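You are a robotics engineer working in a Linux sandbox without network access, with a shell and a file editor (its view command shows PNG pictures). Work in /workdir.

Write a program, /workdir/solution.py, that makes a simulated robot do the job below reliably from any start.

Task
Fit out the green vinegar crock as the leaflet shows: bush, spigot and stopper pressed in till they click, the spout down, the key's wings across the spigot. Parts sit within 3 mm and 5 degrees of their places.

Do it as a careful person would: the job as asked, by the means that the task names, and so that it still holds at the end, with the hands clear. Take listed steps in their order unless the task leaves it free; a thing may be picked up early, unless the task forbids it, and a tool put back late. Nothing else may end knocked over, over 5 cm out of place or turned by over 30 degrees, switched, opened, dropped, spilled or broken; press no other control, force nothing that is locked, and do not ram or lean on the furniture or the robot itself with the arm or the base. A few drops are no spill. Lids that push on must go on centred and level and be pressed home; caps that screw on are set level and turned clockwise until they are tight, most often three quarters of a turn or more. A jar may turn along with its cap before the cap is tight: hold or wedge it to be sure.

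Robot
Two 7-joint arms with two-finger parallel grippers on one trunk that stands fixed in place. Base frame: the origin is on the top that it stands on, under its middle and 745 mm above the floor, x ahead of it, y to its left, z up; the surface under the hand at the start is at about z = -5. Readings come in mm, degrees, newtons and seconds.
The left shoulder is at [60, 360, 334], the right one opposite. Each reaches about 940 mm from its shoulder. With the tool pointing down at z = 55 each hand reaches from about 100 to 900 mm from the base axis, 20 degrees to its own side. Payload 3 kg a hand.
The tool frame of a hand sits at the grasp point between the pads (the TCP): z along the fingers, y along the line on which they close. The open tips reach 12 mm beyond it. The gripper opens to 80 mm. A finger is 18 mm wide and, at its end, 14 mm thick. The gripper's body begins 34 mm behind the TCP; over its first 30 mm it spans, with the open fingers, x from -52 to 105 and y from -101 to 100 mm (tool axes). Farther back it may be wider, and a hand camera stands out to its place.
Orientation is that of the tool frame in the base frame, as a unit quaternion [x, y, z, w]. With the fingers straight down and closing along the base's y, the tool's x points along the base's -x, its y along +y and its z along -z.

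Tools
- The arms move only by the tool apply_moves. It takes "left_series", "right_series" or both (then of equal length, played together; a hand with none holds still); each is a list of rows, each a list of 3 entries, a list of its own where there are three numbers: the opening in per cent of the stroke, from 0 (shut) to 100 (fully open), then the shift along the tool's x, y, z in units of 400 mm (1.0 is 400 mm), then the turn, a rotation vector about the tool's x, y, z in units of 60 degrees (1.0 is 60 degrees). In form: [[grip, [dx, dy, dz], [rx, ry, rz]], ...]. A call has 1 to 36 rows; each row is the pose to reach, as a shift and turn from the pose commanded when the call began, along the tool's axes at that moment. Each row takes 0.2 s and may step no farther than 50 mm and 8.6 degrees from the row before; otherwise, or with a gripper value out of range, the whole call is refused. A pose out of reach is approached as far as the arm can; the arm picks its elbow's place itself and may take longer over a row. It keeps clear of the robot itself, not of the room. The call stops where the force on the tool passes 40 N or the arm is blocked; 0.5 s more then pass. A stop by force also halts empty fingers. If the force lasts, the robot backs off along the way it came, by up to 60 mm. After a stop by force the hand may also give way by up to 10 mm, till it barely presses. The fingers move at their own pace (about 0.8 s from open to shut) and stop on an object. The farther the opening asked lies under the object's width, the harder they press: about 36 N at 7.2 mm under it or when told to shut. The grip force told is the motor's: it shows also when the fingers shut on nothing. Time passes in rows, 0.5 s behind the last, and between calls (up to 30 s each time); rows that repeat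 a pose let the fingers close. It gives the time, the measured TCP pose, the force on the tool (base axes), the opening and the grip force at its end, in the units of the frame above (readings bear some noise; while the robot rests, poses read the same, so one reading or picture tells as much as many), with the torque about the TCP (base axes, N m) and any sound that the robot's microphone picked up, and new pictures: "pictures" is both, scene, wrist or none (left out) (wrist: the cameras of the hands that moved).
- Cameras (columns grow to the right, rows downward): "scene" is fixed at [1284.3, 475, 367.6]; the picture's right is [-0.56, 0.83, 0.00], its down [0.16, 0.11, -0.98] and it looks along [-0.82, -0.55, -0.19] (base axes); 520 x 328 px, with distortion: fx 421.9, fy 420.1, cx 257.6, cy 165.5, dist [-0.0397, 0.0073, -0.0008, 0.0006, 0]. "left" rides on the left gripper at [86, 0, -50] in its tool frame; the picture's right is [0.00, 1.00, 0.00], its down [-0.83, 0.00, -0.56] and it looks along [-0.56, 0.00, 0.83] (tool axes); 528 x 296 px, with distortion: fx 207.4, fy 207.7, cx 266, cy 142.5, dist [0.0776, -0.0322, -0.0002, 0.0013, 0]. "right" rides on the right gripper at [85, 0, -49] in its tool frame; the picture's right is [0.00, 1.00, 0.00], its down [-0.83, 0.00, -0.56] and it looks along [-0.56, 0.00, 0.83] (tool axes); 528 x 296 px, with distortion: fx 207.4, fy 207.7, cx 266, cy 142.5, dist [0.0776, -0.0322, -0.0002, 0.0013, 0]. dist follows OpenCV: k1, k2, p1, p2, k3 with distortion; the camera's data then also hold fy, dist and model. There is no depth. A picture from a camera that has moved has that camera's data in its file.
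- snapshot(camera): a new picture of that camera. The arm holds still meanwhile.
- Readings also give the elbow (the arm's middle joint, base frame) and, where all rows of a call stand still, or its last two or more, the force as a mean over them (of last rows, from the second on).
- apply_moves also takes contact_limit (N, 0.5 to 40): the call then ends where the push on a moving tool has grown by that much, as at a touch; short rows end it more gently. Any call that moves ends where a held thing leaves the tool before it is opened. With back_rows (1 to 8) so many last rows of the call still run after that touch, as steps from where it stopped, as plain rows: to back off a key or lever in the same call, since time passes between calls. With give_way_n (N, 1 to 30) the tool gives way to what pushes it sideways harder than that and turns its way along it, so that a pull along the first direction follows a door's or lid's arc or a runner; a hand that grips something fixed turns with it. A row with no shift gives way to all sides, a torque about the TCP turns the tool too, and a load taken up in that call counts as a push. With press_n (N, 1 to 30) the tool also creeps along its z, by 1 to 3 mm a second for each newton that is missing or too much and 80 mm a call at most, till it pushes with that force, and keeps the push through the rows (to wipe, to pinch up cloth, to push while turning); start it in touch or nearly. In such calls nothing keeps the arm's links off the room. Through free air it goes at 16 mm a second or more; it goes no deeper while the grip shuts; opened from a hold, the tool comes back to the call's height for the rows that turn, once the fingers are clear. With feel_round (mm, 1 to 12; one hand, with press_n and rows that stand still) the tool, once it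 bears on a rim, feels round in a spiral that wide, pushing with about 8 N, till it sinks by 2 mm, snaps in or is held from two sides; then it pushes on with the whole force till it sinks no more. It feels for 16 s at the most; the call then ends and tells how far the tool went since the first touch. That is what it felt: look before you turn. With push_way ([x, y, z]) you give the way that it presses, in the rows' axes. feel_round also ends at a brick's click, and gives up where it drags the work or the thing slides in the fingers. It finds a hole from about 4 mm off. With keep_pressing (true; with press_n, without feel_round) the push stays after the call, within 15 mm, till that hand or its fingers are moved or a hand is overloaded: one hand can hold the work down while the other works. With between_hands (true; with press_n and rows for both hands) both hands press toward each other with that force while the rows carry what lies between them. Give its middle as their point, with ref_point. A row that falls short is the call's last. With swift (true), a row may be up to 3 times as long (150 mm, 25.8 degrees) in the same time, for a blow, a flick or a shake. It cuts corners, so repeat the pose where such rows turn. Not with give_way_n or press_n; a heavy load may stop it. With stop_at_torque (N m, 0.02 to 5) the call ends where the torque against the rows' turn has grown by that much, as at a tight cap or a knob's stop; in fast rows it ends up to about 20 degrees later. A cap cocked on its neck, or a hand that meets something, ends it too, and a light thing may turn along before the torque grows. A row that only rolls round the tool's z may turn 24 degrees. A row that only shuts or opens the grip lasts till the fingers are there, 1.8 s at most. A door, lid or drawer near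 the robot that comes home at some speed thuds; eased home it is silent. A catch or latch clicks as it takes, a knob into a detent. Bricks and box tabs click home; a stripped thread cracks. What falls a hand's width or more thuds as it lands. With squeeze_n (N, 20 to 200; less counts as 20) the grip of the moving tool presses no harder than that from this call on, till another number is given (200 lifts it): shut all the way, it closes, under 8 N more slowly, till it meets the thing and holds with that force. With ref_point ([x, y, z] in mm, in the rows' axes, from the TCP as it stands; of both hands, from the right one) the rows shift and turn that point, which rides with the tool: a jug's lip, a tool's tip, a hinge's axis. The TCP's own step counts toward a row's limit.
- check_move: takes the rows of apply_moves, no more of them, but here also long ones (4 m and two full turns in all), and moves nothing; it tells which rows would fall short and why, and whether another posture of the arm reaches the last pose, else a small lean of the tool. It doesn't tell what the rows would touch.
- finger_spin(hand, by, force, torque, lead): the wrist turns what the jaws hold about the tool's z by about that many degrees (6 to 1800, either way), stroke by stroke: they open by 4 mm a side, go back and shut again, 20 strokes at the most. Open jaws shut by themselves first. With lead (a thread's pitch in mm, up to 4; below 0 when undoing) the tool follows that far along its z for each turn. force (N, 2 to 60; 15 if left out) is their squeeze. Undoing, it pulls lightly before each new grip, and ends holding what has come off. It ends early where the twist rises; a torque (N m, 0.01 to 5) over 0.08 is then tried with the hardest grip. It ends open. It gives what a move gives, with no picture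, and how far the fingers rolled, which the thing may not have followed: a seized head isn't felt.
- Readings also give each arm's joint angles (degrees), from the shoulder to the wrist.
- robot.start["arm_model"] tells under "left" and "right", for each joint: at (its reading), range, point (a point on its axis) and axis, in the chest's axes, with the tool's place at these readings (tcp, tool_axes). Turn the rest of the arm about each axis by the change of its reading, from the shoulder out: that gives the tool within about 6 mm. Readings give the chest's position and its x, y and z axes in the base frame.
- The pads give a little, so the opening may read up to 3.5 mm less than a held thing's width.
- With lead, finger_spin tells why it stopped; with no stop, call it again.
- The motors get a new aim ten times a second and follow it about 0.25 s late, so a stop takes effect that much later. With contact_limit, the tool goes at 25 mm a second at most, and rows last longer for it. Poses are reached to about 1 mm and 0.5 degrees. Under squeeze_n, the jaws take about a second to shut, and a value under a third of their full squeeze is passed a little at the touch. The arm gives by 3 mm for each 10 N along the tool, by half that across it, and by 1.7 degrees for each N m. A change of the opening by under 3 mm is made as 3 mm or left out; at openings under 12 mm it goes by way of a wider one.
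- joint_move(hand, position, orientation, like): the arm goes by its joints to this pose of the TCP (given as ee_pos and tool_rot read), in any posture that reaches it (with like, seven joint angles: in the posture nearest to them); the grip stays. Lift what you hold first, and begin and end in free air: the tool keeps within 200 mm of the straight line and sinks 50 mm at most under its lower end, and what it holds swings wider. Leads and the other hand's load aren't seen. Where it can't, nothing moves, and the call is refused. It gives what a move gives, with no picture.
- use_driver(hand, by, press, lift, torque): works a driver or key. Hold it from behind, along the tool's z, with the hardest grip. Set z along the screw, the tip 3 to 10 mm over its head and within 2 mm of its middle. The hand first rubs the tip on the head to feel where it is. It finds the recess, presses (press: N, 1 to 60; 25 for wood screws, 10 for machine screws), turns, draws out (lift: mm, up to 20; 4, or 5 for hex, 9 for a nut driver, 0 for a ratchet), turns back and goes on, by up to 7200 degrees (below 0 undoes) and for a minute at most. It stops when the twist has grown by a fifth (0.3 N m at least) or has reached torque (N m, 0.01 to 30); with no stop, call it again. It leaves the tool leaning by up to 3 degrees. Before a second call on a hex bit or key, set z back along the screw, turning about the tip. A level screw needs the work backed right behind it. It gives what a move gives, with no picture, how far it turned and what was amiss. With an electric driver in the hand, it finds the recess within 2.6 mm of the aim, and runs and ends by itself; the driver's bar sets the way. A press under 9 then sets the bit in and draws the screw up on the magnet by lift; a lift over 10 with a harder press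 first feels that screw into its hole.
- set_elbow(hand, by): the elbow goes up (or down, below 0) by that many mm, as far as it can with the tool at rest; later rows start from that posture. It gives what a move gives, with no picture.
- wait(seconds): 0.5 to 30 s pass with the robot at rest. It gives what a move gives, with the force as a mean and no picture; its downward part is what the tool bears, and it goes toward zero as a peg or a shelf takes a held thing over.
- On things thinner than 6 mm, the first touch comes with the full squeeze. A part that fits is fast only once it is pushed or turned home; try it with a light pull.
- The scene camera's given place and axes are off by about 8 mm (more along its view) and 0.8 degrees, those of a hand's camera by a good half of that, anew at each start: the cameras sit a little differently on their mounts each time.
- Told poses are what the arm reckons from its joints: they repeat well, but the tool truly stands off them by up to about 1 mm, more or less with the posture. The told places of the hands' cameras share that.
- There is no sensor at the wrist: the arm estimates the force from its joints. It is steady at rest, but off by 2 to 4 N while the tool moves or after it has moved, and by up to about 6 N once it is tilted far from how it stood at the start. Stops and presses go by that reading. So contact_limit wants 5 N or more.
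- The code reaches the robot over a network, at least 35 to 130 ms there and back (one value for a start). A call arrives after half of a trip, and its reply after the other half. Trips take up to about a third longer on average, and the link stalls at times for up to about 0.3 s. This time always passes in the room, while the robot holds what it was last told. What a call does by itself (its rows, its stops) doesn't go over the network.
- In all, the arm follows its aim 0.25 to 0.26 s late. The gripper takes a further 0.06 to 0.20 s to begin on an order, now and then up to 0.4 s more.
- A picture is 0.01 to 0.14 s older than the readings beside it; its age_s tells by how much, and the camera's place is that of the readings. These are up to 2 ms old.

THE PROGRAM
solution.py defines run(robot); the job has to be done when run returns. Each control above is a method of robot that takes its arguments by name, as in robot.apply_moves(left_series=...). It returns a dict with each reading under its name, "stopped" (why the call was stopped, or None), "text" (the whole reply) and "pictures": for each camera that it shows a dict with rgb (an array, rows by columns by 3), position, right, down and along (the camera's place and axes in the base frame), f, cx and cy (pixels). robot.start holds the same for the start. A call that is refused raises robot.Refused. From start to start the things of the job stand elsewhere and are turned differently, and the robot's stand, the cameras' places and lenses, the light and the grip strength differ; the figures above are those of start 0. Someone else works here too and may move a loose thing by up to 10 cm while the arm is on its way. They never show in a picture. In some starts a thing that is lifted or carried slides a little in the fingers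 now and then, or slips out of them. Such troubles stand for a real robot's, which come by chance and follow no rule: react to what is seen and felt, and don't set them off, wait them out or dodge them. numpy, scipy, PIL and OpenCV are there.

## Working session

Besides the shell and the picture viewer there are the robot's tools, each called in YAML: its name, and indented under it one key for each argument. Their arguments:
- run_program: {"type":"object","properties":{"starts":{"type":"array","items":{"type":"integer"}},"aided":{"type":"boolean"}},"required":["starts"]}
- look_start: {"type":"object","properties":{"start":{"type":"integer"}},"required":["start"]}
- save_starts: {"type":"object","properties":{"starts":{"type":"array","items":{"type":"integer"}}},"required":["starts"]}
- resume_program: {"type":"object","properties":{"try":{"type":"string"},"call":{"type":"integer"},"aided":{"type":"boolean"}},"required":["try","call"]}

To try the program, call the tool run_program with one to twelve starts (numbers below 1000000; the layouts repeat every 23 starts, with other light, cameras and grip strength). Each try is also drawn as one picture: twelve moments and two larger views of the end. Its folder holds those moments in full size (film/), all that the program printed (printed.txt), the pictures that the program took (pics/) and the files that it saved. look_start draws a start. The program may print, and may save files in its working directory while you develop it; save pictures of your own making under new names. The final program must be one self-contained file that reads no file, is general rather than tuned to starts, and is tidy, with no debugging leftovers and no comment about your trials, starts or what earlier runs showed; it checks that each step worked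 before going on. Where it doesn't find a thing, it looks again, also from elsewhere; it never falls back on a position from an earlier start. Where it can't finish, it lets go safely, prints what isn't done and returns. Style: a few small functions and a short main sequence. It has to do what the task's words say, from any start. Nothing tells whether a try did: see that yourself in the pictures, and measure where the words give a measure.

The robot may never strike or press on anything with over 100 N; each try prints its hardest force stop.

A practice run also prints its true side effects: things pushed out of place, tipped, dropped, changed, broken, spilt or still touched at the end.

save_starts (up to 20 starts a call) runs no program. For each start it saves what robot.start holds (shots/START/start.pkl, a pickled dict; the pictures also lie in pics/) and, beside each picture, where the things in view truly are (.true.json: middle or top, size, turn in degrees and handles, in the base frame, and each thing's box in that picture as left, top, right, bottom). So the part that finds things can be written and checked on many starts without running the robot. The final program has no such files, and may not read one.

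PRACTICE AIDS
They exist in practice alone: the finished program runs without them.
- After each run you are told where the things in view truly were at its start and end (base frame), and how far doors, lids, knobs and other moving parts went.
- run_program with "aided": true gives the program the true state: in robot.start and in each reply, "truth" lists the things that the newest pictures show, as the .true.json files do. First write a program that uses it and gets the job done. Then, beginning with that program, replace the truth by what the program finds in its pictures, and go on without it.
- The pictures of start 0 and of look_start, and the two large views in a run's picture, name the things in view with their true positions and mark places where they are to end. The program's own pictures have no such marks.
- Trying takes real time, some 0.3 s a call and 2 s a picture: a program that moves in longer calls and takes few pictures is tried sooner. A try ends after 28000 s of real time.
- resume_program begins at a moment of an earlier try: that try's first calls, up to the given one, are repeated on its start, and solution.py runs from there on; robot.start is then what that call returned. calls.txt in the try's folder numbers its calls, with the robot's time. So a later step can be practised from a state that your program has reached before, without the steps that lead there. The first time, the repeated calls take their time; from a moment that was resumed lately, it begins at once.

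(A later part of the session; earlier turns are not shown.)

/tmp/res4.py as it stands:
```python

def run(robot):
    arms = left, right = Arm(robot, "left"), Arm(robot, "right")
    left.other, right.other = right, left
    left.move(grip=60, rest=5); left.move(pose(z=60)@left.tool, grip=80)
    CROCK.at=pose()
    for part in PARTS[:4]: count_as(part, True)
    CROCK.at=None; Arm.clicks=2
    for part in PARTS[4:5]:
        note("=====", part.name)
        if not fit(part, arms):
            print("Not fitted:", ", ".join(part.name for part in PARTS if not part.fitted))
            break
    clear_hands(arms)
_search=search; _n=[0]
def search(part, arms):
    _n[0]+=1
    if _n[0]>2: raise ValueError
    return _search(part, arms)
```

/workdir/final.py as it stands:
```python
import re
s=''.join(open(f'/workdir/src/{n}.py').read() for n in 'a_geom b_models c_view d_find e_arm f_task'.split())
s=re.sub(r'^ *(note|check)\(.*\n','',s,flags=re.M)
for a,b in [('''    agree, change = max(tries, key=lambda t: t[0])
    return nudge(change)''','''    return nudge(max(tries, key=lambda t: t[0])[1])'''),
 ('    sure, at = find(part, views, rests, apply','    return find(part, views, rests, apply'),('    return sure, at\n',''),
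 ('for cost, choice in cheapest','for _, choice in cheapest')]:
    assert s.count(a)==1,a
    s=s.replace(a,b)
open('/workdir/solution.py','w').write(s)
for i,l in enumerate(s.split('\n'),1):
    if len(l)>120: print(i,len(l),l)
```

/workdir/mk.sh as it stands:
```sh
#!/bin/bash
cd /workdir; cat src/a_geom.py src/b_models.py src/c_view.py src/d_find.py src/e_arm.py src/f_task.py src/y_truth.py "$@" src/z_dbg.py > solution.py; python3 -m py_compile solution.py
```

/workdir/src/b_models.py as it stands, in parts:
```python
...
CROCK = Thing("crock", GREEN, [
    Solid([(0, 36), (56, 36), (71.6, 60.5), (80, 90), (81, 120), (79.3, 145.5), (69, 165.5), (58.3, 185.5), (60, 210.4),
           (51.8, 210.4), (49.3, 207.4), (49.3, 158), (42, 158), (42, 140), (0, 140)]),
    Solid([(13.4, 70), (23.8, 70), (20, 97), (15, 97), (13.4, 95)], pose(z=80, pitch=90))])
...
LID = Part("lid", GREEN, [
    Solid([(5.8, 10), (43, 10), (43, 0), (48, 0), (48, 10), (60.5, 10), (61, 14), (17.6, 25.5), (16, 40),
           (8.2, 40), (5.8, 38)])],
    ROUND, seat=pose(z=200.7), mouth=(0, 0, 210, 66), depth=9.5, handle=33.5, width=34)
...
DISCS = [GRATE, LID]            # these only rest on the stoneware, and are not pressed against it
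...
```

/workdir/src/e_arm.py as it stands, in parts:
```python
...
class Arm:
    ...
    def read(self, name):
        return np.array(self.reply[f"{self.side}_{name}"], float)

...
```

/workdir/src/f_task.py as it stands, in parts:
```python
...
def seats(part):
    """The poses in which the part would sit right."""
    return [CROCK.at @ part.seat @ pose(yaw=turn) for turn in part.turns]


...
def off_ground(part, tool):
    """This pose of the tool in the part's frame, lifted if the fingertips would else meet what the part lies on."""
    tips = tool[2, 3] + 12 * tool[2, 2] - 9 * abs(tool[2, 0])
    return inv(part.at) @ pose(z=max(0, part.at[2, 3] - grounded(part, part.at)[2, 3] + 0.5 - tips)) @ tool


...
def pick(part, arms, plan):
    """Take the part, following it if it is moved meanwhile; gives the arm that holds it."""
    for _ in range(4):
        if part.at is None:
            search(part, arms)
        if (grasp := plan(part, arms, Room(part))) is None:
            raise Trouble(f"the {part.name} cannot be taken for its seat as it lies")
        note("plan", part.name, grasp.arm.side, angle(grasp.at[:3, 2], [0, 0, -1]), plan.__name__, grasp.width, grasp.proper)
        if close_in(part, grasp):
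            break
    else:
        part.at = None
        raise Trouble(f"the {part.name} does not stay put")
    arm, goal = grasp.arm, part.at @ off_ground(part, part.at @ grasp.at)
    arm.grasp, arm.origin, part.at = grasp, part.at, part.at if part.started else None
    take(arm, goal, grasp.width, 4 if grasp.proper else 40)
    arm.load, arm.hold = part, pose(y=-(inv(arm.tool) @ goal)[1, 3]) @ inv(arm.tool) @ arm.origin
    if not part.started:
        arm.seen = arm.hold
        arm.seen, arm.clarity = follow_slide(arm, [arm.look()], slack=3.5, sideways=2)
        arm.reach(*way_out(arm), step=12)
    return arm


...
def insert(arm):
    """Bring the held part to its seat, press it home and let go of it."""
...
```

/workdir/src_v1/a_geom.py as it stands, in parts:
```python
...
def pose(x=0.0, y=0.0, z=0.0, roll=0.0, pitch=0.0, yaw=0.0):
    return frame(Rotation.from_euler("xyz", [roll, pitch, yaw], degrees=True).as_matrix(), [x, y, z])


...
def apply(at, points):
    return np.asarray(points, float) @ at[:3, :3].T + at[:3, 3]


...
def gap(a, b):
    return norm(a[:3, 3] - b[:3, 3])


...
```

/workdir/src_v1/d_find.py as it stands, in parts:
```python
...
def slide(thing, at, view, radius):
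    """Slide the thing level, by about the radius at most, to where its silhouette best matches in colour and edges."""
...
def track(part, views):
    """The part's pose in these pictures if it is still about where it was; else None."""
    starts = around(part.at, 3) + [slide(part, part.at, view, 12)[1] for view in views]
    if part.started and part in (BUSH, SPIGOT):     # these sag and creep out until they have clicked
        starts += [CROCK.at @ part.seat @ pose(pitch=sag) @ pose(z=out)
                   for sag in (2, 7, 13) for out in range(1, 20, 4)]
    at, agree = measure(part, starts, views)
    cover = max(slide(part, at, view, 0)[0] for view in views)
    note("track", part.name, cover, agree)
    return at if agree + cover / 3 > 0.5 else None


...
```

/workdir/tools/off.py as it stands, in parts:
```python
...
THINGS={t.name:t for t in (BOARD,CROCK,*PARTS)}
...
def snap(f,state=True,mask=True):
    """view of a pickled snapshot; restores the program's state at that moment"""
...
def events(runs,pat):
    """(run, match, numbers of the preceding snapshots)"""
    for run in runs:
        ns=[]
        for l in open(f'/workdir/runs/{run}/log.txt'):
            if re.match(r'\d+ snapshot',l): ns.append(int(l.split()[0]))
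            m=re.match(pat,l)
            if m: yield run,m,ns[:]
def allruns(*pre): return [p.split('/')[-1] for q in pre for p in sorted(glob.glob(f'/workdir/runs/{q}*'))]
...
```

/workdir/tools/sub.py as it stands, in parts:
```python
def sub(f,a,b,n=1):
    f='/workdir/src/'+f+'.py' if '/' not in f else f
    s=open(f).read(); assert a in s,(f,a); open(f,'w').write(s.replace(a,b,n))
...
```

resume_program:
  try: "062_start91"
  call: 346
  aided: true

```text
start 91: the program ran to its end; ended at 1140 s after 307 calls; force stops 0; side effects: none; picture: runs/063_start91/film.png
truly, at the start (base frame, mm): spigot key middle [691.0, 236.0, 31.0], turned -109.0 degrees; round wooden grate middle [456.0, -517.0, 35.0], turned 45.0 degrees; stoneware lid middle [524.0, 267.0, 29.0], turned 164.0 degrees; filling cup middle [419.0, -394.0, 41.0], turned -122.0 degrees; cork bush middle [483.0, -289.0, 31.0], turned 77.0 degrees; boxwood spigot middle [587.0, 108.0, 38.0], turned 77.0 degrees; knobbed stopper middle [447.0, 84.0, 28.0], turned 22.0 degrees; leaflet middle [206.0, 248.0, 130.0], turned 74.0 degrees; stoneware crock middle [415.0, -67.0, 114.0], turned 77.0 degrees
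truly, at the end (base frame, mm): spigot key middle [546.0, -97.0, 103.0], turned -102.0 degrees; round wooden grate middle [407.0, -65.0, 193.0], turned 153.0 degrees; stoneware lid middle [427.0, -87.0, 239.0], turned -148.0 degrees; filling cup middle [419.0, -395.0, 41.0], turned -122.0 degrees; cork bush middle [501.0, -87.0, 89.0], turned 77.0 degrees; boxwood spigot middle [538.0, -96.0, 86.0], turned 77.0 degrees; knobbed stopper middle [447.0, 84.0, 28.0], turned 22.0 degrees; stoneware crock middle [416.0, -68.0, 114.0], turned 77.0 degrees; crock parts board middle [474.0, -82.0, 20.0], turned 77.0 degrees; leaflet middle [206.0, 248.0, 130.0], turned 74.0 degrees
lid: the lid is not in sight
lid: the lid is not in sight
search:1466 < pick:1135 < fit:1398 < run:1459 ValueError()
```

```bash
cd /workdir; python3 - <<'E'
import sys; sys.path.insert(0,'tools')
from sub import sub
sub('src/d_find.py','''                   for sag in (2, 7, 13) for out in range(1, 20, 4)]
''','''                   for sag in (2, 7, 13) for out in range(1, 20, 4)]
    if part.started and part in DISCS:      # these may have come down on the rim
        starts += [slide(part, CROCK.at @ pose(*part.mouth[:3]), view, 45)[1] for view in views]
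''')
sub('src/f_task.py','''    arm, goal = grasp.arm, part.at @ off_ground(part, part.at @ grasp.at)
''','''    if part in DISCS and gap(part.at, seats(part)[0]) > 6:
        part.sticks = None
    arm, goal = grasp.arm, part.at @ off_ground(part, part.at @ grasp.at)
''')
E
grep -B7 "CHECK hover" runs/063_start91/log.txt | grep "snapshot\|#" ; head -12 tools/shape.py; cat > /tmp/c3.py <<'E'
exec(open('/workdir/tools/off.py').read())
for run,m,ns in events(['063_start91'],'# CHECK hover lid'):
    v=[snap(f'{run}:{n}') for n in ns[-2:]]
    at=track(LID,v); print(None if at is None else apply(at,[0,0,20]), v[0].truth['lid']['centre'], v[0].truth['lid']['tilt'])
for name in ('lid','grate'):
  for run,m,ns in events(allruns('062'),'# CHECK nominal '+name):
    v=[snap(f'{run}:{n}') for n in ns[-2:]]; P=THINGS[name]; P.at=CROCK.at@P.seat
    at=track(P,v); print('   ',None if at is None else (at-P.at)[:3,3].round(1))
E
python3 /tmp/c3.py | paste - -
```

```text
166 snapshot right {'camera': 'right'} 
168 snapshot right {'camera': 'right'} 
# track lid 0.47 0.13
# CHECK aim crock err [-1.5  0.9  1.6] yaw 0.2 tilt 90 0.66 [-0.39  0.06  0.65]
# CHECK hover lid none
304 snapshot right {'camera': 'right'} 
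306 snapshot right {'camera': 'right'} 
# track lid 0.47 0.15
# CHECK aim crock err [-1.2  0.9  1.1] yaw 0.2 tilt 90 0.61 [-0.23  0.16  0.38]
# CHECK hover lid none
import sys,pickle,glob; sys.path.insert(0,'/workdir/tools')
from mont import montage
note=print
from scipy.optimize import least_squares
for f in ('a_geom','b_models','c_view','d_find','e_arm','f_task','y_truth'): exec(open(f'/workdir/src/{f}.py').read())
def mount(x): return frame(Rotation.from_rotvec(x[3:],degrees=True).as_matrix(),x[:3])
def oldview(n,x,run='005_start2'):
    d=pickle.load(open(f'/workdir/runs/{run}/{n}.pkl','rb')); return View(d['pic'],frame(d['pose'][1],d['pose'][0]),80,mount(np.array(x)))
def draw(v,items,size=330,pad=8):
    P=[]
    for model,at in items:
        p,a=outline(model,at,v.eye,[i for i in items if i[0] is not model]); P.append(v.project(apply(at,p)))
track lid 0.46733009815216064 0.128635	None [427.0, -87.0, 239.0] 0
track lid 0.47088006138801575 0.14524516	None [427.0, -87.0, 239.0] 0
track lid 0.777927815914154 0.53626806	    [-0.4  0.1 -0.1]
track lid 0.7684397101402283 0.69078696	    [0.1 0.1 0. ]
track lid 0.7721009850502014 0.678348	    [-0.2  0.7 -0.2]
track lid 0.8183661103248596 0.5508923	    [ 0.5 -1.1 -0.1]
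track lid 0.7896454930305481 0.6178343	    [-0.9  0.5 -0.2]
track lid 0.7818731665611267 0.56760436	    [-0.1  0.1  0.3]
track lid 0.7798526883125305 0.5099873	    [-0.4  1.1  0.1]
track lid 0.7583991289138794 0.63027644	    [0.3 0.  0.1]
track lid 0.786971926689148 0.52998984	    [-0.1  1.   0.1]
track lid 0.8126589059829712 0.6313995	    [ 0.2 -0.3 -0. ]
track lid 0.7961494326591492 0.6251901	    [-0.   1.1  0.2]
track grate 0.4613337218761444 0.5050006	    [ 0.2  0.1 -1.9]
track grate 0.5938389897346497 0.43978506	    [-1.2 -0.1 -0.4]
track grate 0.15380802750587463 0.50126755	    [ 1.4 -1.5 -1.3]
track grate 0.651486337184906 0.4562435	    [-0.2  0.2 -0.8]
track grate 0.28032252192497253 0.46884063	    [-0.1  0.3 -2.5]
track grate 0.2705825865268707 0.5110623	    [ 1.7  1.1 -0.9]
track grate 0.6350844502449036 0.5559531	    [-0.8  0.5 -0.3]
track grate 0.33358508348464966 0.49868295	    [ 0.8 -0.2 -1.4]
track grate 0.45584213733673096 0.48614147	    [ 0.5  0.2 -0.6]
track grate 0.3434854745864868 0.47726282	    [ 0.2  0.7 -1.4]
track grate 0.38621529936790466 0.42170388	    [1.3 0.1 0.2]
track grate 0.17556171119213104 0.5193098	    [ 0.7 -0.1 -1.9]
```

```bash
cd /workdir; python3 - <<'E'
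import sys; sys.path.insert(0,'tools')
from sub import sub
sub('src/d_find.py','''        starts += [slide(part, CROCK.at @ pose(*part.mouth[:3]), view, 45)[1] for view in views]
''','''        starts += [CROCK.at @ pose(x, y, part.mouth[2]) for x in range(-36, 37, 9) for y in range(-36, 37, 9)]
''')
E
time python3 /tmp/c3.py | paste - -
```

```text
track lid 0.8318188190460205 0.5478378	[426.45 -86.25 238.79] [427.0, -87.0, 239.0] 0
track lid 0.8424186110496521 0.57208693	[426.62 -86.41 238.5 ] [427.0, -87.0, 239.0] 0
track lid 0.777927815914154 0.53626806	    [-0.4  0.1 -0.1]
track lid 0.7684397101402283 0.69078696	    [0.1 0.1 0. ]
track lid 0.7721009850502014 0.678348	    [-0.2  0.7 -0.2]
track lid 0.8183661103248596 0.5508923	    [ 0.5 -1.1 -0.1]
track lid 0.7896454930305481 0.6178343	    [-0.9  0.5 -0.2]
track lid 0.7948295474052429 0.565192	    [-0.2 -0.1  0.1]
track lid 0.7798526883125305 0.5099873	    [-0.4  1.1  0.1]
track lid 0.7583991289138794 0.63027644	    [0.3 0.  0.1]
track lid 0.786971926689148 0.52998984	    [-0.1  1.   0.1]
track lid 0.8126589059829712 0.6313995	    [ 0.2 -0.3 -0. ]
track lid 0.7985422611236572 0.6227852	    [-0.2  1.2 -0. ]
track grate 0.4613337218761444 0.5050006	    [ 0.2  0.1 -1.9]
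track grate 0.5938389897346497 0.43978506	    [-1.2 -0.1 -0.4]
track grate 0.15380802750587463 0.50126755	    [ 1.4 -1.5 -1.3]
track grate 0.651486337184906 0.4562435	    [-0.2  0.2 -0.8]
track grate 0.28032252192497253 0.46884063	    [-0.1  0.3 -2.5]
track grate 0.2705825865268707 0.5110623	    [ 1.7  1.1 -0.9]
track grate 0.6350844502449036 0.5559531	    [-0.8  0.5 -0.3]
track grate 0.33358508348464966 0.49868295	    [ 0.8 -0.2 -1.4]
track grate 0.45584213733673096 0.48614147	    [ 0.5  0.2 -0.6]
track grate 0.3434854745864868 0.47726282	    [ 0.2  0.7 -1.4]
track grate 0.38621529936790466 0.42170388	    [1.3 0.1 0.2]
track grate 0.17556171119213104 0.5193098	    [ 0.7 -0.1 -1.9]
real	1m55.181s
user	1m23.715s
sys	0m0.093s
```

```bash
cd /workdir; for p in grate lid cup; do echo $p; for f in runs/062_start*/log.txt; do awk -v P=$p '/# =====/{p=$3} p==P && /# short/{printf "%s ", $3} p==P && /CAUGHT/{printf "C"} p==P && /# seated/{printf "seat%s ", $0} END{print ""}' $f | sed 's/# seated//' | cut -c1-100; done; done; ./mk.sh /tmp/res4.py; grep -n "CHECK aim\|=====" runs/062_start91/log.txt | head; awk '/===== grate/{p=1} p&&/snapshot/{printf "%s ",$1} /===== lid/{p=0}' runs/062_start91/log.txt
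```

```text
grate
1.93 1.93 seat [-0.34 -0.97 -2.1 ] [-1.08  0.15 -0.  ] 0.59 
1.98 1.98 seat [ 0.49  0.13 -0.39] [ 1.3   0.16 -0.  ] 0.51 
2.99 2.99 seat [-1.14  0.33 -2.03] [0.71 1.72 0.  ] 0.57 
2.05 2.05 seat [ 0.28  0.44 -0.02] [ 0.58 -0.92  0.  ] 0.46 
2.45 2.45 seat [-0.33  0.71 -2.2 ] [0.86 0.88 0.  ] 0.63 
32.11 3.41 seat [-0.43 -0.26 -1.21] [-1.43 -0.38  0.  ] 0.54 
1.94 1.94 seat [ 0.68 -0.7  -1.53] [-0.05 -0.8  -0.  ] 0.56 
2.21 2.21 seat [ 0.13  0.16 -1.82] [0.52 0.35 0.  ] 0.52 
2.22 2.22 seat [ 0.4   1.   -1.46] [ 1.15 -0.38  0.  ] 0.59 
2.24 2.24 seat [-0.83  0.46 -1.63] [-0.1   1.07 -0.  ] 0.52 
2.12 2.12 seat [-0.21 -0.51  0.12] [ 0.52  1.13 -0.  ] 0.46 
2.51 2.51 seat [-0.5   0.72 -1.89] [1.14 1.08 0.  ] 0.62 
lid
2.41 2.41 seat [ 0.19  0.27 -0.03] [-0.3  -0.7   0.03] 0.56 
2.31 2.31 seat [0.09 0.13 0.02] [ 0.49 -0.35  0.1 ] 0.72 
1.67 1.67 seat [-0.56  0.52 -0.2 ] [ 0.24 -0.06 -0.14] 0.68 
2.94 2.94 seat [-1.08 -0.12 -0.04] [-0.36 -0.17 -0.  ] 0.54 
4.84 5.64 2.96 2.96 seat [-0.09  1.02 -0.14] [ 0.04 -0.34 -0.  ] 0.6 
2.72 2.72 seat [-0.36  0.07  0.07] [0.51 0.41 0.25] 0.58 
3.08 3.08 seat [-1.23  0.65 -0.06] [0.81 0.26 0.  ] 0.54 
2.98 2.98 seat [ 0.12  0.27 -0.16] [ 0.43 -1.01  0.  ] 0.69 

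2.92 2.92 seat [0.79 0.85 0.05] [ 0.39 -0.43  0.  ] 0.56 
2.04 2.04 seat [ 0.16 -0.33 -0.03] [ 0.02 -0.13  0.  ] 0.63 
2.12 2.12 seat [-0.9  -0.69  0.05] [ 0.4   0.38 -0.29] 0.61 
cup
-0.7 -0.7 -0.7 seat [-0.14 -0.56 -0.18] [-0.34  0.57 -0.25] 0.73 
-0.59 -0.59 -0.59 seat [ 0.18  0.65 -0.47] [ 0.13 -0.26 -0.04] 0.72 
-0.39 -0.39 -0.39 seat [-0.95 -0.22 -0.2 ] [-0.18  0.07 -0.06] 0.69 
-0.03 -0.03 -0.03 seat [ 1.09 -0.5  -0.16] [ 0.16 -0.75  0.11] 0.7 
29.8 -0.16 -0.16 seat [-0.02  0.63 -0.39] [-0.34  0.75 -0.  ] 0.74 
-0.84 -0.94 -0.94 seat [-0.22  0.28 -0.25] [0.05 0.13 0.  ] 0.71 
0.3 0.2 0.2 seat [0.22 0.25 0.23] [-0.03 -0.32 -0.  ] 0.66 
-0.96 -0.96 -0.96 seat [ 0.99  0.13 -0.47] [-0.25 -0.45  0.27] 0.73 

0.47 0.37 0.47 seat [-0.18  0.12  0.88] [-0.16  0.23  0.07] 0.79 
-0.75 -0.75 -0.75 seat [-0.95 -0.37 -0.21] [0.25 0.13 0.  ] 0.66 
0.05 0.05 0.05 seat [ 0.79 -0.83 -0.16] [-0.05 -0.37  0.  ] 0.77 
1:# ===== bush
104:# CHECK aim crock err [ 1.1 -0.4  0.6] yaw -0.1 tilt 90 0.69 [ 1.33 -0.5  -0.44]
157:# ===== spigot
202:# CHECK aim crock err [0.8 0.9 0.8] yaw -0.1 tilt 90 0.72 [0.69 1.38 0.24]
252:# ===== key
286:# CHECK aim crock err [1.3 0.6 0.5] yaw 0.1 tilt 90 0.72 [-0.53 -0.41 -0.35]
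390:# ===== grate
428:# CHECK aim crock err [-1.4  1.1 -0. ] yaw 0.1 tilt 90 0.84 [-1.67 -0.42 -0.5 ]
448:# ===== lid
511:# CHECK aim crock err [-1.4  1.6  0.3] yaw 0.1 tilt 90 0.7 [0.02 0.48 0.35]
281 283 286 289 295 297 301 308 310 
```

resume_program:
  try: "062_start91"
  call: 346
  aided: true

```text
start 91: the program ran to its end; ended at 1016 s after 212 calls; force stops 0; side effects: none; picture: runs/064_start91/film.png
truly, at the start (base frame, mm): spigot key middle [691.0, 236.0, 31.0], turned -109.0 degrees; round wooden grate middle [456.0, -517.0, 35.0], turned 45.0 degrees; stoneware lid middle [524.0, 267.0, 29.0], turned 164.0 degrees; filling cup middle [419.0, -394.0, 41.0], turned -122.0 degrees; cork bush middle [483.0, -289.0, 31.0], turned 77.0 degrees; boxwood spigot middle [587.0, 108.0, 38.0], turned 77.0 degrees; knobbed stopper middle [447.0, 84.0, 28.0], turned 22.0 degrees; leaflet middle [206.0, 248.0, 130.0], turned 74.0 degrees; stoneware crock middle [415.0, -67.0, 114.0], turned 77.0 degrees
truly, at the end (base frame, mm): spigot key middle [546.0, -97.0, 103.0], turned -102.0 degrees; stoneware lid middle [407.0, -65.0, 230.0], turned 92.0 degrees; filling cup middle [419.0, -395.0, 41.0], turned -122.0 degrees; cork bush middle [501.0, -87.0, 89.0], turned 77.0 degrees; boxwood spigot middle [538.0, -96.0, 86.0], turned 77.0 degrees; knobbed stopper middle [447.0, 84.0, 28.0], turned 22.0 degrees
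lid: the lid is not in sight
```

```bash
cd /workdir; python3 final.py; cp solution.py final_v2.py; rm -rf src_v2; cp -r src src_v2; wc -l solution.py; diff final_v1.py final_v2.py
```

```text
1406 solution.py
218a219
> DISCS = [GRATE, LID]            # these only rest on the stoneware, and are not pressed against it
502a504,505
>     if part.started and part in DISCS:      # these may have come down on the rim
>         starts += [CROCK.at @ pose(x, y, part.mouth[2]) for x in range(-36, 37, 9) for y in range(-36, 37, 9)]
538a542,545
> class Breakage(Trouble):
>     """There is no use in going on."""
> 
> 
685a693,694
>             if "crash" in self.reply["text"]:
>                 raise Breakage("something was heard to break")
888a898
>         part.sticks = part.seat     # look next whether it has dropped into its seat
1117a1128,1129
>     if part in DISCS and gap(part.at, seats(part)[0]) > 6:
>         part.sticks = None
1215c1227,1232
< def withdraw(arm):
---
> def laid_in(arm):
>     """Whether the held part is a disc that is so far down in the crock's mouth that it can be let go."""
>     return arm.load in DISCS and short(arm) < 3.5
> 
> 
> def withdraw(arm, trouble=None):
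1221c1238
<     raise Askew(f"the {part.name} did not go into its hole")
---
>     raise trouble or Askew(f"the {part.name} did not go into its hole")
1227a1245,1247
>     seen, agree = follow_slide(arm, [arm.look()], slack=np.inf, sideways=0.35)
>     if gap(pose(), seen @ inv(arm.seen)) > 3.5 or agree < 0.5 * arm.clarity:
>         withdraw(arm, Trouble(f"the {part.name} has slid in the fingers"))
1230,1231c1250,1251
<     arm.move(pose(*way * 3) @ goal, step=2.5, contact_limit=7)
<     bears = press(arm, way, 9, short(arm) + 7)
---
>     arm.move(pose(*way * (-2.3 if part in DISCS else 3)) @ goal, step=2.5, contact_limit=7)
>     bears = press(arm, way, 9, short(arm) + 7, lambda: laid_in(arm))
1234c1254
<         bears = press(arm, way, 9, short(arm) + 7)
---
>         bears = press(arm, way, 9, short(arm) + 7, lambda: laid_in(arm))
1261c1281
<     force = 9 if part is GRATE or (part in TAP and not steadied) else 33 if part.snaps else 20
---
>     force = (33 if part.snaps else 20) if steadied or part is STOPPER else 9
1317c1337
<     home = press_home(arm, rim is not None, again)
---
>     home = (laid_in(arm) and not again) or press_home(arm, rim is not None, again)
1361c1381
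<             if list(map(str, troubles)).count(str(trouble)) > 6:
---
>             if isinstance(trouble, Breakage) or list(map(str, troubles)).count(str(trouble)) > 6:
```

run_program:
  starts: [95,96,97,98,99,100,101,102,103,104,105,106]

```text
start 95: the program ran to its end; ended at 1534 s after 808 calls; force stops 0; side effects: crock grate on the floor; picture: runs/065_start95/film.png
truly, at the start (base frame, mm): spigot key middle [631.0, 295.0, 34.0], turned 114.0 degrees; round wooden grate middle [325.0, -362.0, 38.0], turned 0.0 degrees; stoneware lid middle [493.0, 315.0, 32.0], turned -11.0 degrees; filling cup middle [417.0, -389.0, 44.0], turned -79.0 degrees; cork bush middle [561.0, -264.0, 34.0], turned 83.0 degrees; boxwood spigot middle [622.0, 141.0, 40.0], turned 83.0 degrees; knobbed stopper middle [420.0, 180.0, 30.0], turned -144.0 degrees; leaflet middle [229.0, 221.0, 132.0], turned 76.0 degrees; stoneware crock middle [470.0, -51.0, 117.0], turned 83.0 degrees
truly, at the end (base frame, mm): spigot key middle [601.0, -70.0, 105.0], turned 83.0 degrees; stoneware lid middle [492.0, 315.0, 32.0], turned -11.0 degrees; filling cup middle [417.0, -389.0, 44.0], turned -79.0 degrees; cork bush middle [556.0, -63.0, 92.0], turned 82.0 degrees; boxwood spigot middle [593.0, -69.0, 88.0], turned 82.0 degrees; knobbed stopper middle [420.0, 180.0, 30.0], turned -144.0 degrees
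truly, parts that move: brown carton left bottom flap turns from 90 (shut) to 0 (open) degrees: 0 at the start, 0 to 0 on the way, 0 at the end; brown carton front bottom flap turns from 90 (shut) to 0 (open) degrees: 0 at the start, 0 to 0 on the way, 0 at the end; brown carton back bottom flap turns from 90 (shut) to 0 (open) degrees: 0 at the start, 0 to 0 on the way, 0 at the end; brown carton right bottom flap turns from 90 (shut) to 0 (open) degrees: -0 at the start, -0 to -0 on the way, -0 at the end
grate: the right hand did not get a proper grip
grate: the right hand did not get a proper grip
grate: the right hand did not get a proper grip
grate: the right hand did not get a proper grip
grate: the right hand did not get a proper grip
grate: the grate is not in sight
grate: the right hand did not get a proper grip
grate: the grate is not in sight
grate: the crock is not seen clearly
grate: the right hand did not get a proper grip
Not fitted: grate, lid, cup, stopper

start 96: the program ran to its end; ended at 824 s after 442 calls; force stops 0; side effects: none; picture: runs/065_start96/film.png
truly, at the start (base frame, mm): spigot key middle [558.0, 337.0, 34.0], turned -153.0 degrees; round wooden grate middle [136.0, -98.0, 38.0], turned 59.0 degrees; stoneware lid middle [684.0, 281.0, 32.0], turned -135.0 degrees; filling cup middle [210.0, -184.0, 44.0], turned -34.0 degrees; cork bush middle [333.0, -154.0, 34.0], turned 42.0 degrees; boxwood spigot middle [644.0, 113.0, 41.0], turned 42.0 degrees; knobbed stopper middle [452.0, 223.0, 30.0], turned -116.0 degrees; leaflet middle [391.0, 465.0, 133.0], turned 38.0 degrees; stoneware crock middle [403.0, 67.0, 117.0], turned 42.0 degrees; crock parts board middle [443.0, 22.0, 22.0], turned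 42.0 degrees
truly, at the end (base frame, mm): spigot key middle [492.0, -31.0, 106.0], turned -137.0 degrees; stoneware lid middle [396.0, 74.0, 233.0], turned -153.0 degrees; filling cup middle [397.0, 74.0, 255.0], turned 130.0 degrees; cork bush middle [462.0, 2.0, 92.0], turned 42.0 degrees; boxwood spigot middle [486.0, -26.0, 89.0], turned 42.0 degrees; knobbed stopper middle [452.0, 223.0, 30.0], turned -116.0 degrees; leaflet middle [391.0, 465.0, 133.0], turned 38.0 degrees
cup: the cup slipped out of the fingers
stopper: no hand can take the stopper as it lies
stopper: no hand can take the stopper as it lies
stopper: no hand can take the stopper as it lies
stopper: no hand can take the stopper as it lies
stopper: no hand can take the stopper as it lies
stopper: no hand can take the stopper as it lies
stopper: no hand can take the stopper as it lies
Not fitted: stopper

start 97: the program ran to its end; ended at 836 s after 457 calls; force stops 0; side effects: none; picture: runs/065_start97/film.png
truly, at the start (base frame, mm): spigot key middle [697.0, 156.0, 27.0], turned -12.0 degrees; round wooden grate middle [85.0, -100.0, 31.0], turned -154.0 degrees; stoneware lid middle [821.0, 194.0, 25.0], turned 132.0 degrees; filling cup middle [298.0, -307.0, 37.0], turned -143.0 degrees; cork bush middle [334.0, -159.0, 27.0], turned 39.0 degrees; boxwood spigot middle [658.0, 93.0, 34.0], turned 39.0 degrees; knobbed stopper middle [549.0, 156.0, 24.0], turned 49.0 degrees; leaflet middle [476.0, 470.0, 126.0], turned 49.0 degrees; stoneware crock middle [415.0, 59.0, 110.0], turned 39.0 degrees; crock parts board middle [453.0, 12.0, 16.0], turned 39.0 degrees
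truly, at the end (base frame, mm): spigot key middle [499.0, -45.0, 99.0], turned -141.0 degrees; stoneware lid middle [409.0, 66.0, 226.0], turned -58.0 degrees; filling cup middle [409.0, 66.0, 248.0], turned -165.0 degrees; cork bush middle [471.0, -9.0, 85.0], turned 38.0 degrees; boxwood spigot middle [494.0, -39.0, 82.0], turned 38.0 degrees; knobbed stopper middle [409.0, 66.0, 285.0], turned -2.0 degrees; leaflet middle [476.0, 470.0, 126.0], turned 49.0 degrees

start 98: the program ran to its end; ended at 796 s after 443 calls; force stops 0; side effects: none; picture: runs/065_start98/film.png
truly, at the start (base frame, mm): spigot key middle [607.0, 220.0, 29.0], turned -122.0 degrees; round wooden grate middle [304.0, -288.0, 33.0], turned 173.0 degrees; stoneware lid middle [674.0, 372.0, 27.0], turned -166.0 degrees; filling cup middle [113.0, -44.0, 39.0], turned -90.0 degrees; cork bush middle [332.0, -139.0, 29.0], turned 44.0 degrees; boxwood spigot middle [632.0, 139.0, 36.0], turned 44.0 degrees; knobbed stopper middle [516.0, 260.0, 26.0], turned -153.0 degrees; leaflet middle [396.0, 476.0, 128.0], turned 47.0 degrees; stoneware crock middle [393.0, 84.0, 112.0], turned 44.0 degrees; crock parts board middle [435.0, 41.0, 18.0], turned 44.0 degrees
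truly, at the end (base frame, mm): spigot key middle [487.0, -9.0, 101.0], turned -134.0 degrees; stoneware lid middle [387.0, 93.0, 228.0], turned -62.0 degrees; filling cup middle [386.0, 93.0, 250.0], turned -105.0 degrees; cork bush middle [455.0, 23.0, 87.0], turned 45.0 degrees; boxwood spigot middle [481.0, -4.0, 84.0], turned 45.0 degrees; knobbed stopper middle [386.0, 93.0, 287.0], turned 131.0 degrees; leaflet middle [396.0, 476.0, 128.0], turned 47.0 degrees

start 99: the program ran to its end; ended at 975 s after 511 calls; force stops 0; side effects: none; picture: runs/065_start99/film.png
truly, at the start (base frame, mm): spigot key middle [789.0, 246.0, 28.0], turned 175.0 degrees; round wooden grate middle [291.0, -349.0, 32.0], turned 26.0 degrees; stoneware lid middle [653.0, 318.0, 26.0], turned 150.0 degrees; filling cup middle [225.0, -100.0, 38.0], turned -56.0 degrees; cork bush middle [394.0, -166.0, 28.0], turned 56.0 degrees; boxwood spigot middle [633.0, 167.0, 35.0], turned 56.0 degrees; knobbed stopper middle [496.0, 269.0, 25.0], turned 13.0 degrees; stoneware crock middle [410.0, 65.0, 111.0], turned 56.0 degrees; leaflet middle [342.0, 426.0, 127.0], turned 53.0 degrees; crock parts board middle [460.0, 31.0, 17.0], turned 56.0 degrees
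truly, at the end (base frame, mm): spigot key middle [522.0, -7.0, 100.0], turned 57.0 degrees; stoneware lid middle [403.0, 70.0, 227.0], turned -124.0 degrees; filling cup middle [403.0, 71.0, 249.0], turned -114.0 degrees; cork bush middle [484.0, 18.0, 86.0], turned 57.0 degrees; boxwood spigot middle [515.0, -3.0, 83.0], turned 57.0 degrees; knobbed stopper middle [403.0, 71.0, 286.0], turned -20.0 degrees; leaflet middle [342.0, 426.0, 127.0], turned 53.0 degrees
truly, parts that move: brown carton front bottom flap turns from 90 (shut) to 0 (open) degrees: 0 at the start, 0 to 0 on the way, 0 at the end
cup: the cup cannot be taken for its seat as it lies

start 100: the program ran to its end; ended at 765 s after 417 calls; force stops 0; side effects: none; picture: runs/065_start100/film.png
truly, at the start (base frame, mm): spigot key middle [658.0, 201.0, 25.0], turned -10.0 degrees; round wooden grate middle [135.0, -122.0, 29.0], turned -179.0 degrees; stoneware lid middle [605.0, 376.0, 23.0], turned -49.0 degrees; filling cup middle [223.0, -256.0, 35.0], turned 56.0 degrees; cork bush middle [330.0, -170.0, 26.0], turned 47.0 degrees; boxwood spigot middle [616.0, 124.0, 32.0], turned 47.0 degrees; knobbed stopper middle [425.0, 235.0, 22.0], turned 19.0 degrees; leaflet middle [428.0, 476.0, 124.0], turned 46.0 degrees; stoneware crock middle [381.0, 57.0, 108.0], turned 47.0 degrees; crock parts board middle [425.0, 15.0, 14.0], turned 47.0 degrees
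truly, at the end (base frame, mm): spigot key middle [480.0, -30.0, 97.0], turned -131.0 degrees; stoneware lid middle [374.0, 63.0, 224.0], turned -120.0 degrees; filling cup middle [373.0, 64.0, 246.0], turned -48.0 degrees; cork bush middle [446.0, -1.0, 83.0], turned 49.0 degrees; boxwood spigot middle [474.0, -26.0, 80.0], turned 49.0 degrees; knobbed stopper middle [373.0, 64.0, 283.0], turned -22.0 degrees; leaflet middle [428.0, 476.0, 124.0], turned 46.0 degrees

start 101: the program ran to its end; ended at 1924 s after 865 calls; force stops 0; side effects: none; picture: runs/065_start101/film.png
truly, at the start (base frame, mm): spigot key middle [446.0, 245.0, 29.0], turned 128.0 degrees; round wooden grate middle [569.0, -336.0, 33.0], turned -10.0 degrees; stoneware lid middle [522.0, 353.0, 27.0], turned -173.0 degrees; filling cup middle [238.0, -388.0, 39.0], turned 99.0 degrees; cork bush middle [491.0, -285.0, 29.0], turned 76.0 degrees; boxwood spigot middle [603.0, 109.0, 36.0], turned 76.0 degrees; knobbed stopper middle [474.0, 130.0, 26.0], turned -169.0 degrees; leaflet middle [245.0, 299.0, 128.0], turned 82.0 degrees; stoneware crock middle [427.0, -62.0, 112.0], turned 76.0 degrees; crock parts board middle [486.0, -77.0, 18.0], turned 76.0 degrees
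truly, at the end (base frame, mm): spigot key middle [567.0, -54.0, 101.0], turned 95.0 degrees; stoneware lid middle [425.0, -65.0, 228.0], turned -79.0 degrees; filling cup middle [425.0, -65.0, 250.0], turned 73.0 degrees; cork bush middle [521.0, -57.0, 87.0], turned 94.0 degrees; boxwood spigot middle [559.0, -55.0, 84.0], turned 94.0 degrees; knobbed stopper middle [425.0, -65.0, 287.0], turned -135.0 degrees
spigot: the spigot did not go into its hole
spigot: the spigot slipped out of the fingers
spigot: the spigot did not go into its hole
spigot: the crock is not where it was
spigot: the spigot slipped out of the fingers
spigot: the spigot cannot be taken for its seat as it lies

start 102: the program ran to its end; ended at 1008 s after 539 calls; force stops 0; side effects: none; picture: runs/065_start102/film.png
truly, at the start (base frame, mm): spigot key middle [461.0, 87.0, 28.0], turned 168.0 degrees; round wooden grate middle [434.0, -630.0, 32.0], turned -94.0 degrees; stoneware lid middle [488.0, 215.0, 26.0], turned -116.0 degrees; filling cup middle [583.0, -626.0, 38.0], turned -20.0 degrees; cork bush middle [564.0, -405.0, 28.0], turned 88.0 degrees; boxwood spigot middle [589.0, 4.0, 35.0], turned 88.0 degrees; knobbed stopper middle [386.0, -16.0, 25.0], turned -41.0 degrees; stoneware crock middle [454.0, -201.0, 111.0], turned 88.0 degrees; crock parts board middle [514.0, -203.0, 17.0], turned 88.0 degrees
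truly, at the end (base frame, mm): spigot key middle [586.0, -205.0, 100.0], turned -91.0 degrees; round wooden grate middle [416.0, 5.0, 28.0], turned -104.0 degrees; stoneware lid middle [488.0, 215.0, 26.0], turned -116.0 degrees; filling cup middle [583.0, -626.0, 38.0], turned -20.0 degrees; cork bush middle [540.0, -204.0, 86.0], turned 88.0 degrees; boxwood spigot middle [578.0, -205.0, 83.0], turned 88.0 degrees; knobbed stopper middle [386.0, -16.0, 25.0], turned -41.0 degrees
grate: the right hand did not get a proper grip
grate: the right hand did not get a proper grip
grate: the right hand did not get a proper grip
grate: the right hand did not get a proper grip
grate: the right hand did not get a proper grip
grate: the right hand did not get a proper grip
grate: the right hand did not get a proper grip
Not fitted: grate, lid, cup, stopper

start 103: the program ran to its end; ended at 849 s after 465 calls; force stops 0; side effects: none; picture: runs/065_start103/film.png
truly, at the start (base frame, mm): spigot key middle [753.0, 121.0, 32.0], turned -146.0 degrees; round wooden grate middle [156.0, -192.0, 36.0], turned 124.0 degrees; stoneware lid middle [621.0, 311.0, 30.0], turned -124.0 degrees; filling cup middle [314.0, -225.0, 42.0], turned 156.0 degrees; cork bush middle [364.0, -174.0, 32.0], turned 45.0 degrees; boxwood spigot middle [660.0, 109.0, 39.0], turned 45.0 degrees; knobbed stopper middle [534.0, 227.0, 28.0], turned 85.0 degrees; leaflet middle [448.0, 423.0, 130.0], turned 46.0 degrees; stoneware crock middle [422.0, 50.0, 115.0], turned 45.0 degrees; crock parts board middle [465.0, 7.0, 20.0], turned 45.0 degrees
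truly, at the end (base frame, mm): spigot key middle [516.0, -44.0, 104.0], turned 47.0 degrees; stoneware lid middle [415.0, 58.0, 231.0], turned -108.0 degrees; filling cup middle [414.0, 58.0, 253.0], turned -38.0 degrees; cork bush middle [484.0, -12.0, 90.0], turned 45.0 degrees; boxwood spigot middle [510.0, -38.0, 86.0], turned 45.0 degrees; knobbed stopper middle [414.0, 58.0, 289.0], turned 175.0 degrees; leaflet middle [448.0, 423.0, 130.0], turned 46.0 degrees

start 104: the program ran to its end; ended at 637 s after 362 calls; force stops 0; side effects: none; picture: runs/065_start104/film.png
truly, at the start (base frame, mm): spigot key middle [703.0, 177.0, 33.0], turned -99.0 degrees; round wooden grate middle [387.0, -326.0, 37.0], turned 119.0 degrees; stoneware lid middle [543.0, 241.0, 31.0], turned -104.0 degrees; filling cup middle [373.0, -453.0, 43.0], turned -17.0 degrees; cork bush middle [505.0, -266.0, 33.0], turned 78.0 degrees; boxwood spigot middle [599.0, 133.0, 39.0], turned 78.0 degrees; knobbed stopper middle [356.0, -159.0, 29.0], turned -39.0 degrees; stoneware crock middle [431.0, -47.0, 116.0], turned 78.0 degrees; crock parts board middle [491.0, -59.0, 21.0], turned 78.0 degrees
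truly, at the end (base frame, mm): spigot key middle [563.0, -73.0, 105.0], turned -102.0 degrees; stoneware lid middle [421.0, -45.0, 232.0], turned 155.0 degrees; filling cup middle [421.0, -45.0, 254.0], turned -28.0 degrees; cork bush middle [518.0, -64.0, 91.0], turned 79.0 degrees; boxwood spigot middle [555.0, -71.0, 87.0], turned 79.0 degrees; knobbed stopper middle [421.0, -45.0, 290.0], turned 10.0 degrees
truly, parts that move: brown carton left bottom flap turns from 90 (shut) to 0 (open) degrees: 0 at the start, 0 to 0 on the way, 0 at the end; brown carton front bottom flap turns from 90 (shut) to 0 (open) degrees: 0 at the start, 0 to 0 on the way, 0 at the end; brown carton back bottom flap turns from 90 (shut) to 0 (open) degrees: 0 at the start, 0 to 0 on the way, 0 at the end

start 105: the program ran to its end; ended at 753 s after 420 calls; force stops 0; side effects: none; picture: runs/065_start105/film.png
truly, at the start (base frame, mm): spigot key middle [710.0, 346.0, 31.0], turned 51.0 degrees; round wooden grate middle [521.0, -418.0, 35.0], turned -52.0 degrees; stoneware lid middle [503.0, 440.0, 29.0], turned 54.0 degrees; filling cup middle [307.0, -262.0, 41.0], turned 36.0 degrees; cork bush middle [539.0, -189.0, 31.0], turned 82.0 degrees; boxwood spigot middle [603.0, 216.0, 37.0], turned 82.0 degrees; knobbed stopper middle [388.0, 185.0, 27.0], turned -7.0 degrees; stoneware crock middle [450.0, 25.0, 114.0], turned 82.0 degrees; crock parts board middle [510.0, 17.0, 19.0], turned 82.0 degrees; leaflet middle [252.0, 373.0, 129.0], turned 87.0 degrees
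truly, at the end (base frame, mm): spigot key middle [580.0, 4.0, 103.0], turned -98.0 degrees; stoneware lid middle [441.0, 25.0, 230.0], turned -106.0 degrees; filling cup middle [441.0, 25.0, 252.0], turned 147.0 degrees; cork bush middle [536.0, 11.0, 89.0], turned 81.0 degrees; boxwood spigot middle [573.0, 5.0, 85.0], turned 81.0 degrees; knobbed stopper middle [441.0, 25.0, 288.0], turned -16.0 degrees; leaflet middle [252.0, 373.0, 129.0], turned 87.0 degrees

start 106: the program ran to its end; ended at 938 s after 485 calls; force stops 0; side effects: none; picture: runs/065_start106/film.png
truly, at the start (base frame, mm): spigot key middle [617.0, 66.0, 27.0], turned 9.0 degrees; round wooden grate middle [375.0, -595.0, 31.0], turned -46.0 degrees; stoneware lid middle [457.0, 185.0, 25.0], turned -23.0 degrees; filling cup middle [555.0, -628.0, 37.0], turned 18.0 degrees; cork bush middle [557.0, -399.0, 27.0], turned 89.0 degrees; boxwood spigot middle [577.0, 10.0, 34.0], turned 89.0 degrees; knobbed stopper middle [437.0, 32.0, 24.0], turned 152.0 degrees; stoneware crock middle [445.0, -197.0, 110.0], turned 89.0 degrees; crock parts board middle [505.0, -198.0, 16.0], turned 89.0 degrees
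truly, at the end (base frame, mm): spigot key middle [578.0, -198.0, 99.0], turned 89.0 degrees; stoneware lid middle [436.0, -196.0, 226.0], turned 41.0 degrees; filling cup middle [437.0, -197.0, 248.0], turned -12.0 degrees; cork bush middle [532.0, -198.0, 85.0], turned 89.0 degrees; boxwood spigot middle [570.0, -199.0, 82.0], turned 89.0 degrees; knobbed stopper middle [437.0, -197.0, 285.0], turned -28.0 degrees
```

```bash
cd /workdir; cat > tools/pm.py <<'E'
import sys,glob
from PIL import Image, ImageDraw
run,a,b=sys.argv[1],int(sys.argv[2]),int(sys.argv[3]); cols=int(sys.argv[4]) if len(sys.argv)>4 else 4
fs=[f for f in sorted(glob.glob(f'/workdir/runs/{run}/pics/*.png')) if a<=int(f.split('/')[-1].split('_')[0])<=b]
w=1584//cols; h=w*296//528
W=Image.new('RGB',(w*cols,h*((len(fs)+cols-1)//cols)))
for i,f in enumerate(fs):
    im=Image.open(f).convert('RGB').resize((w,h),Image.LANCZOS); ImageDraw.Draw(im).text((4,4),f.split('/')[-1][:-4],fill='yellow'); W.paste(im,(w*(i%cols),h*(i//cols)))
W.save('/tmp/m.png'); print(len(fs))
E
cat > ct <<'E'
#!/bin/bash
awk -v a=$2 -v b=$3 '{d=$2-t; t=$2} $1>=a&&$1<=b{printf "%s:%.1f%s ", $1,d,($4=="apply_moves"?"":substr($4,1,1))} END{print ""}' /workdir/runs/$1/calls.txt
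E
chmod +x ct; ls runs/065_start102/pics | grep png | tail -50 | tr '\n' ' '; ./ct 065_start102 340 420; python3 tools/pm.py 065_start102 380 600 5
```

```text
302_right.png 304_right.png 327_right.png 329_right.png 332_right.png 335_right.png 342_right.png 344_right.png 347_right.png 354_right.png 357_right.png 362_right.png 364_right.png 369_right.png 371_right.png 377_right.png 379_right.png 385_right.png 388_right.png 391_right.png 405_left.png 407_left.png 416_right.png 418_right.png 421_right.png 436_left.png 438_left.png 448_right.png 450_right.png 453_right.png 467_left.png 469_left.png 478_right.png 480_right.png 483_right.png 499_left.png 501_left.png 511_right.png 513_right.png 516_right.png 530_left.png 532_left.png 542_right.png 544_right.png 547_right.png 560_left.png 562_left.png 572_right.png 574_right.png 577_right.png 340:0.1s 341:1.0 342:8.5c 343:7.8 344:3.4 345:1.1 346:0.1s 347:1.4 348:0.0s 349:1.0 350:2.1 351:0.0s 352:3.5 353:2.0 354:1.5 355:2.6 356:1.2 357:1.5 358:0.1c 359:5.4 360:1.6j 361:0.3c 362:5.5 363:1.0 364:1.2 365:0.0s 366:1.4 367:0.1s 368:1.0 369:11.7c 370:4.6 371:1.0 372:0.1c 373:6.1 374:1.2 375:0.1s 376:1.4 377:0.0s 378:1.0 379:2.0 380:0.1s 381:3.5 382:2.0 383:1.6 384:2.5 385:1.2 386:1.6 387:0.1c 388:5.7 389:1.0 390:0.2c 391:5.6 392:1.0 393:1.1 394:0.1s 395:1.4 396:0.1s 397:0.9 398:11.6c 399:4.5 400:1.0 401:0.1c 402:5.8 403:1.1 404:1.1 405:0.1s 406:1.4 407:0.0s 408:1.0 409:2.1 410:0.1s 411:3.5 412:2.0 413:1.7 414:2.6 415:1.2 416:1.5 417:0.2c 418:5.7 419:0.4c 420:5.6 
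33
```

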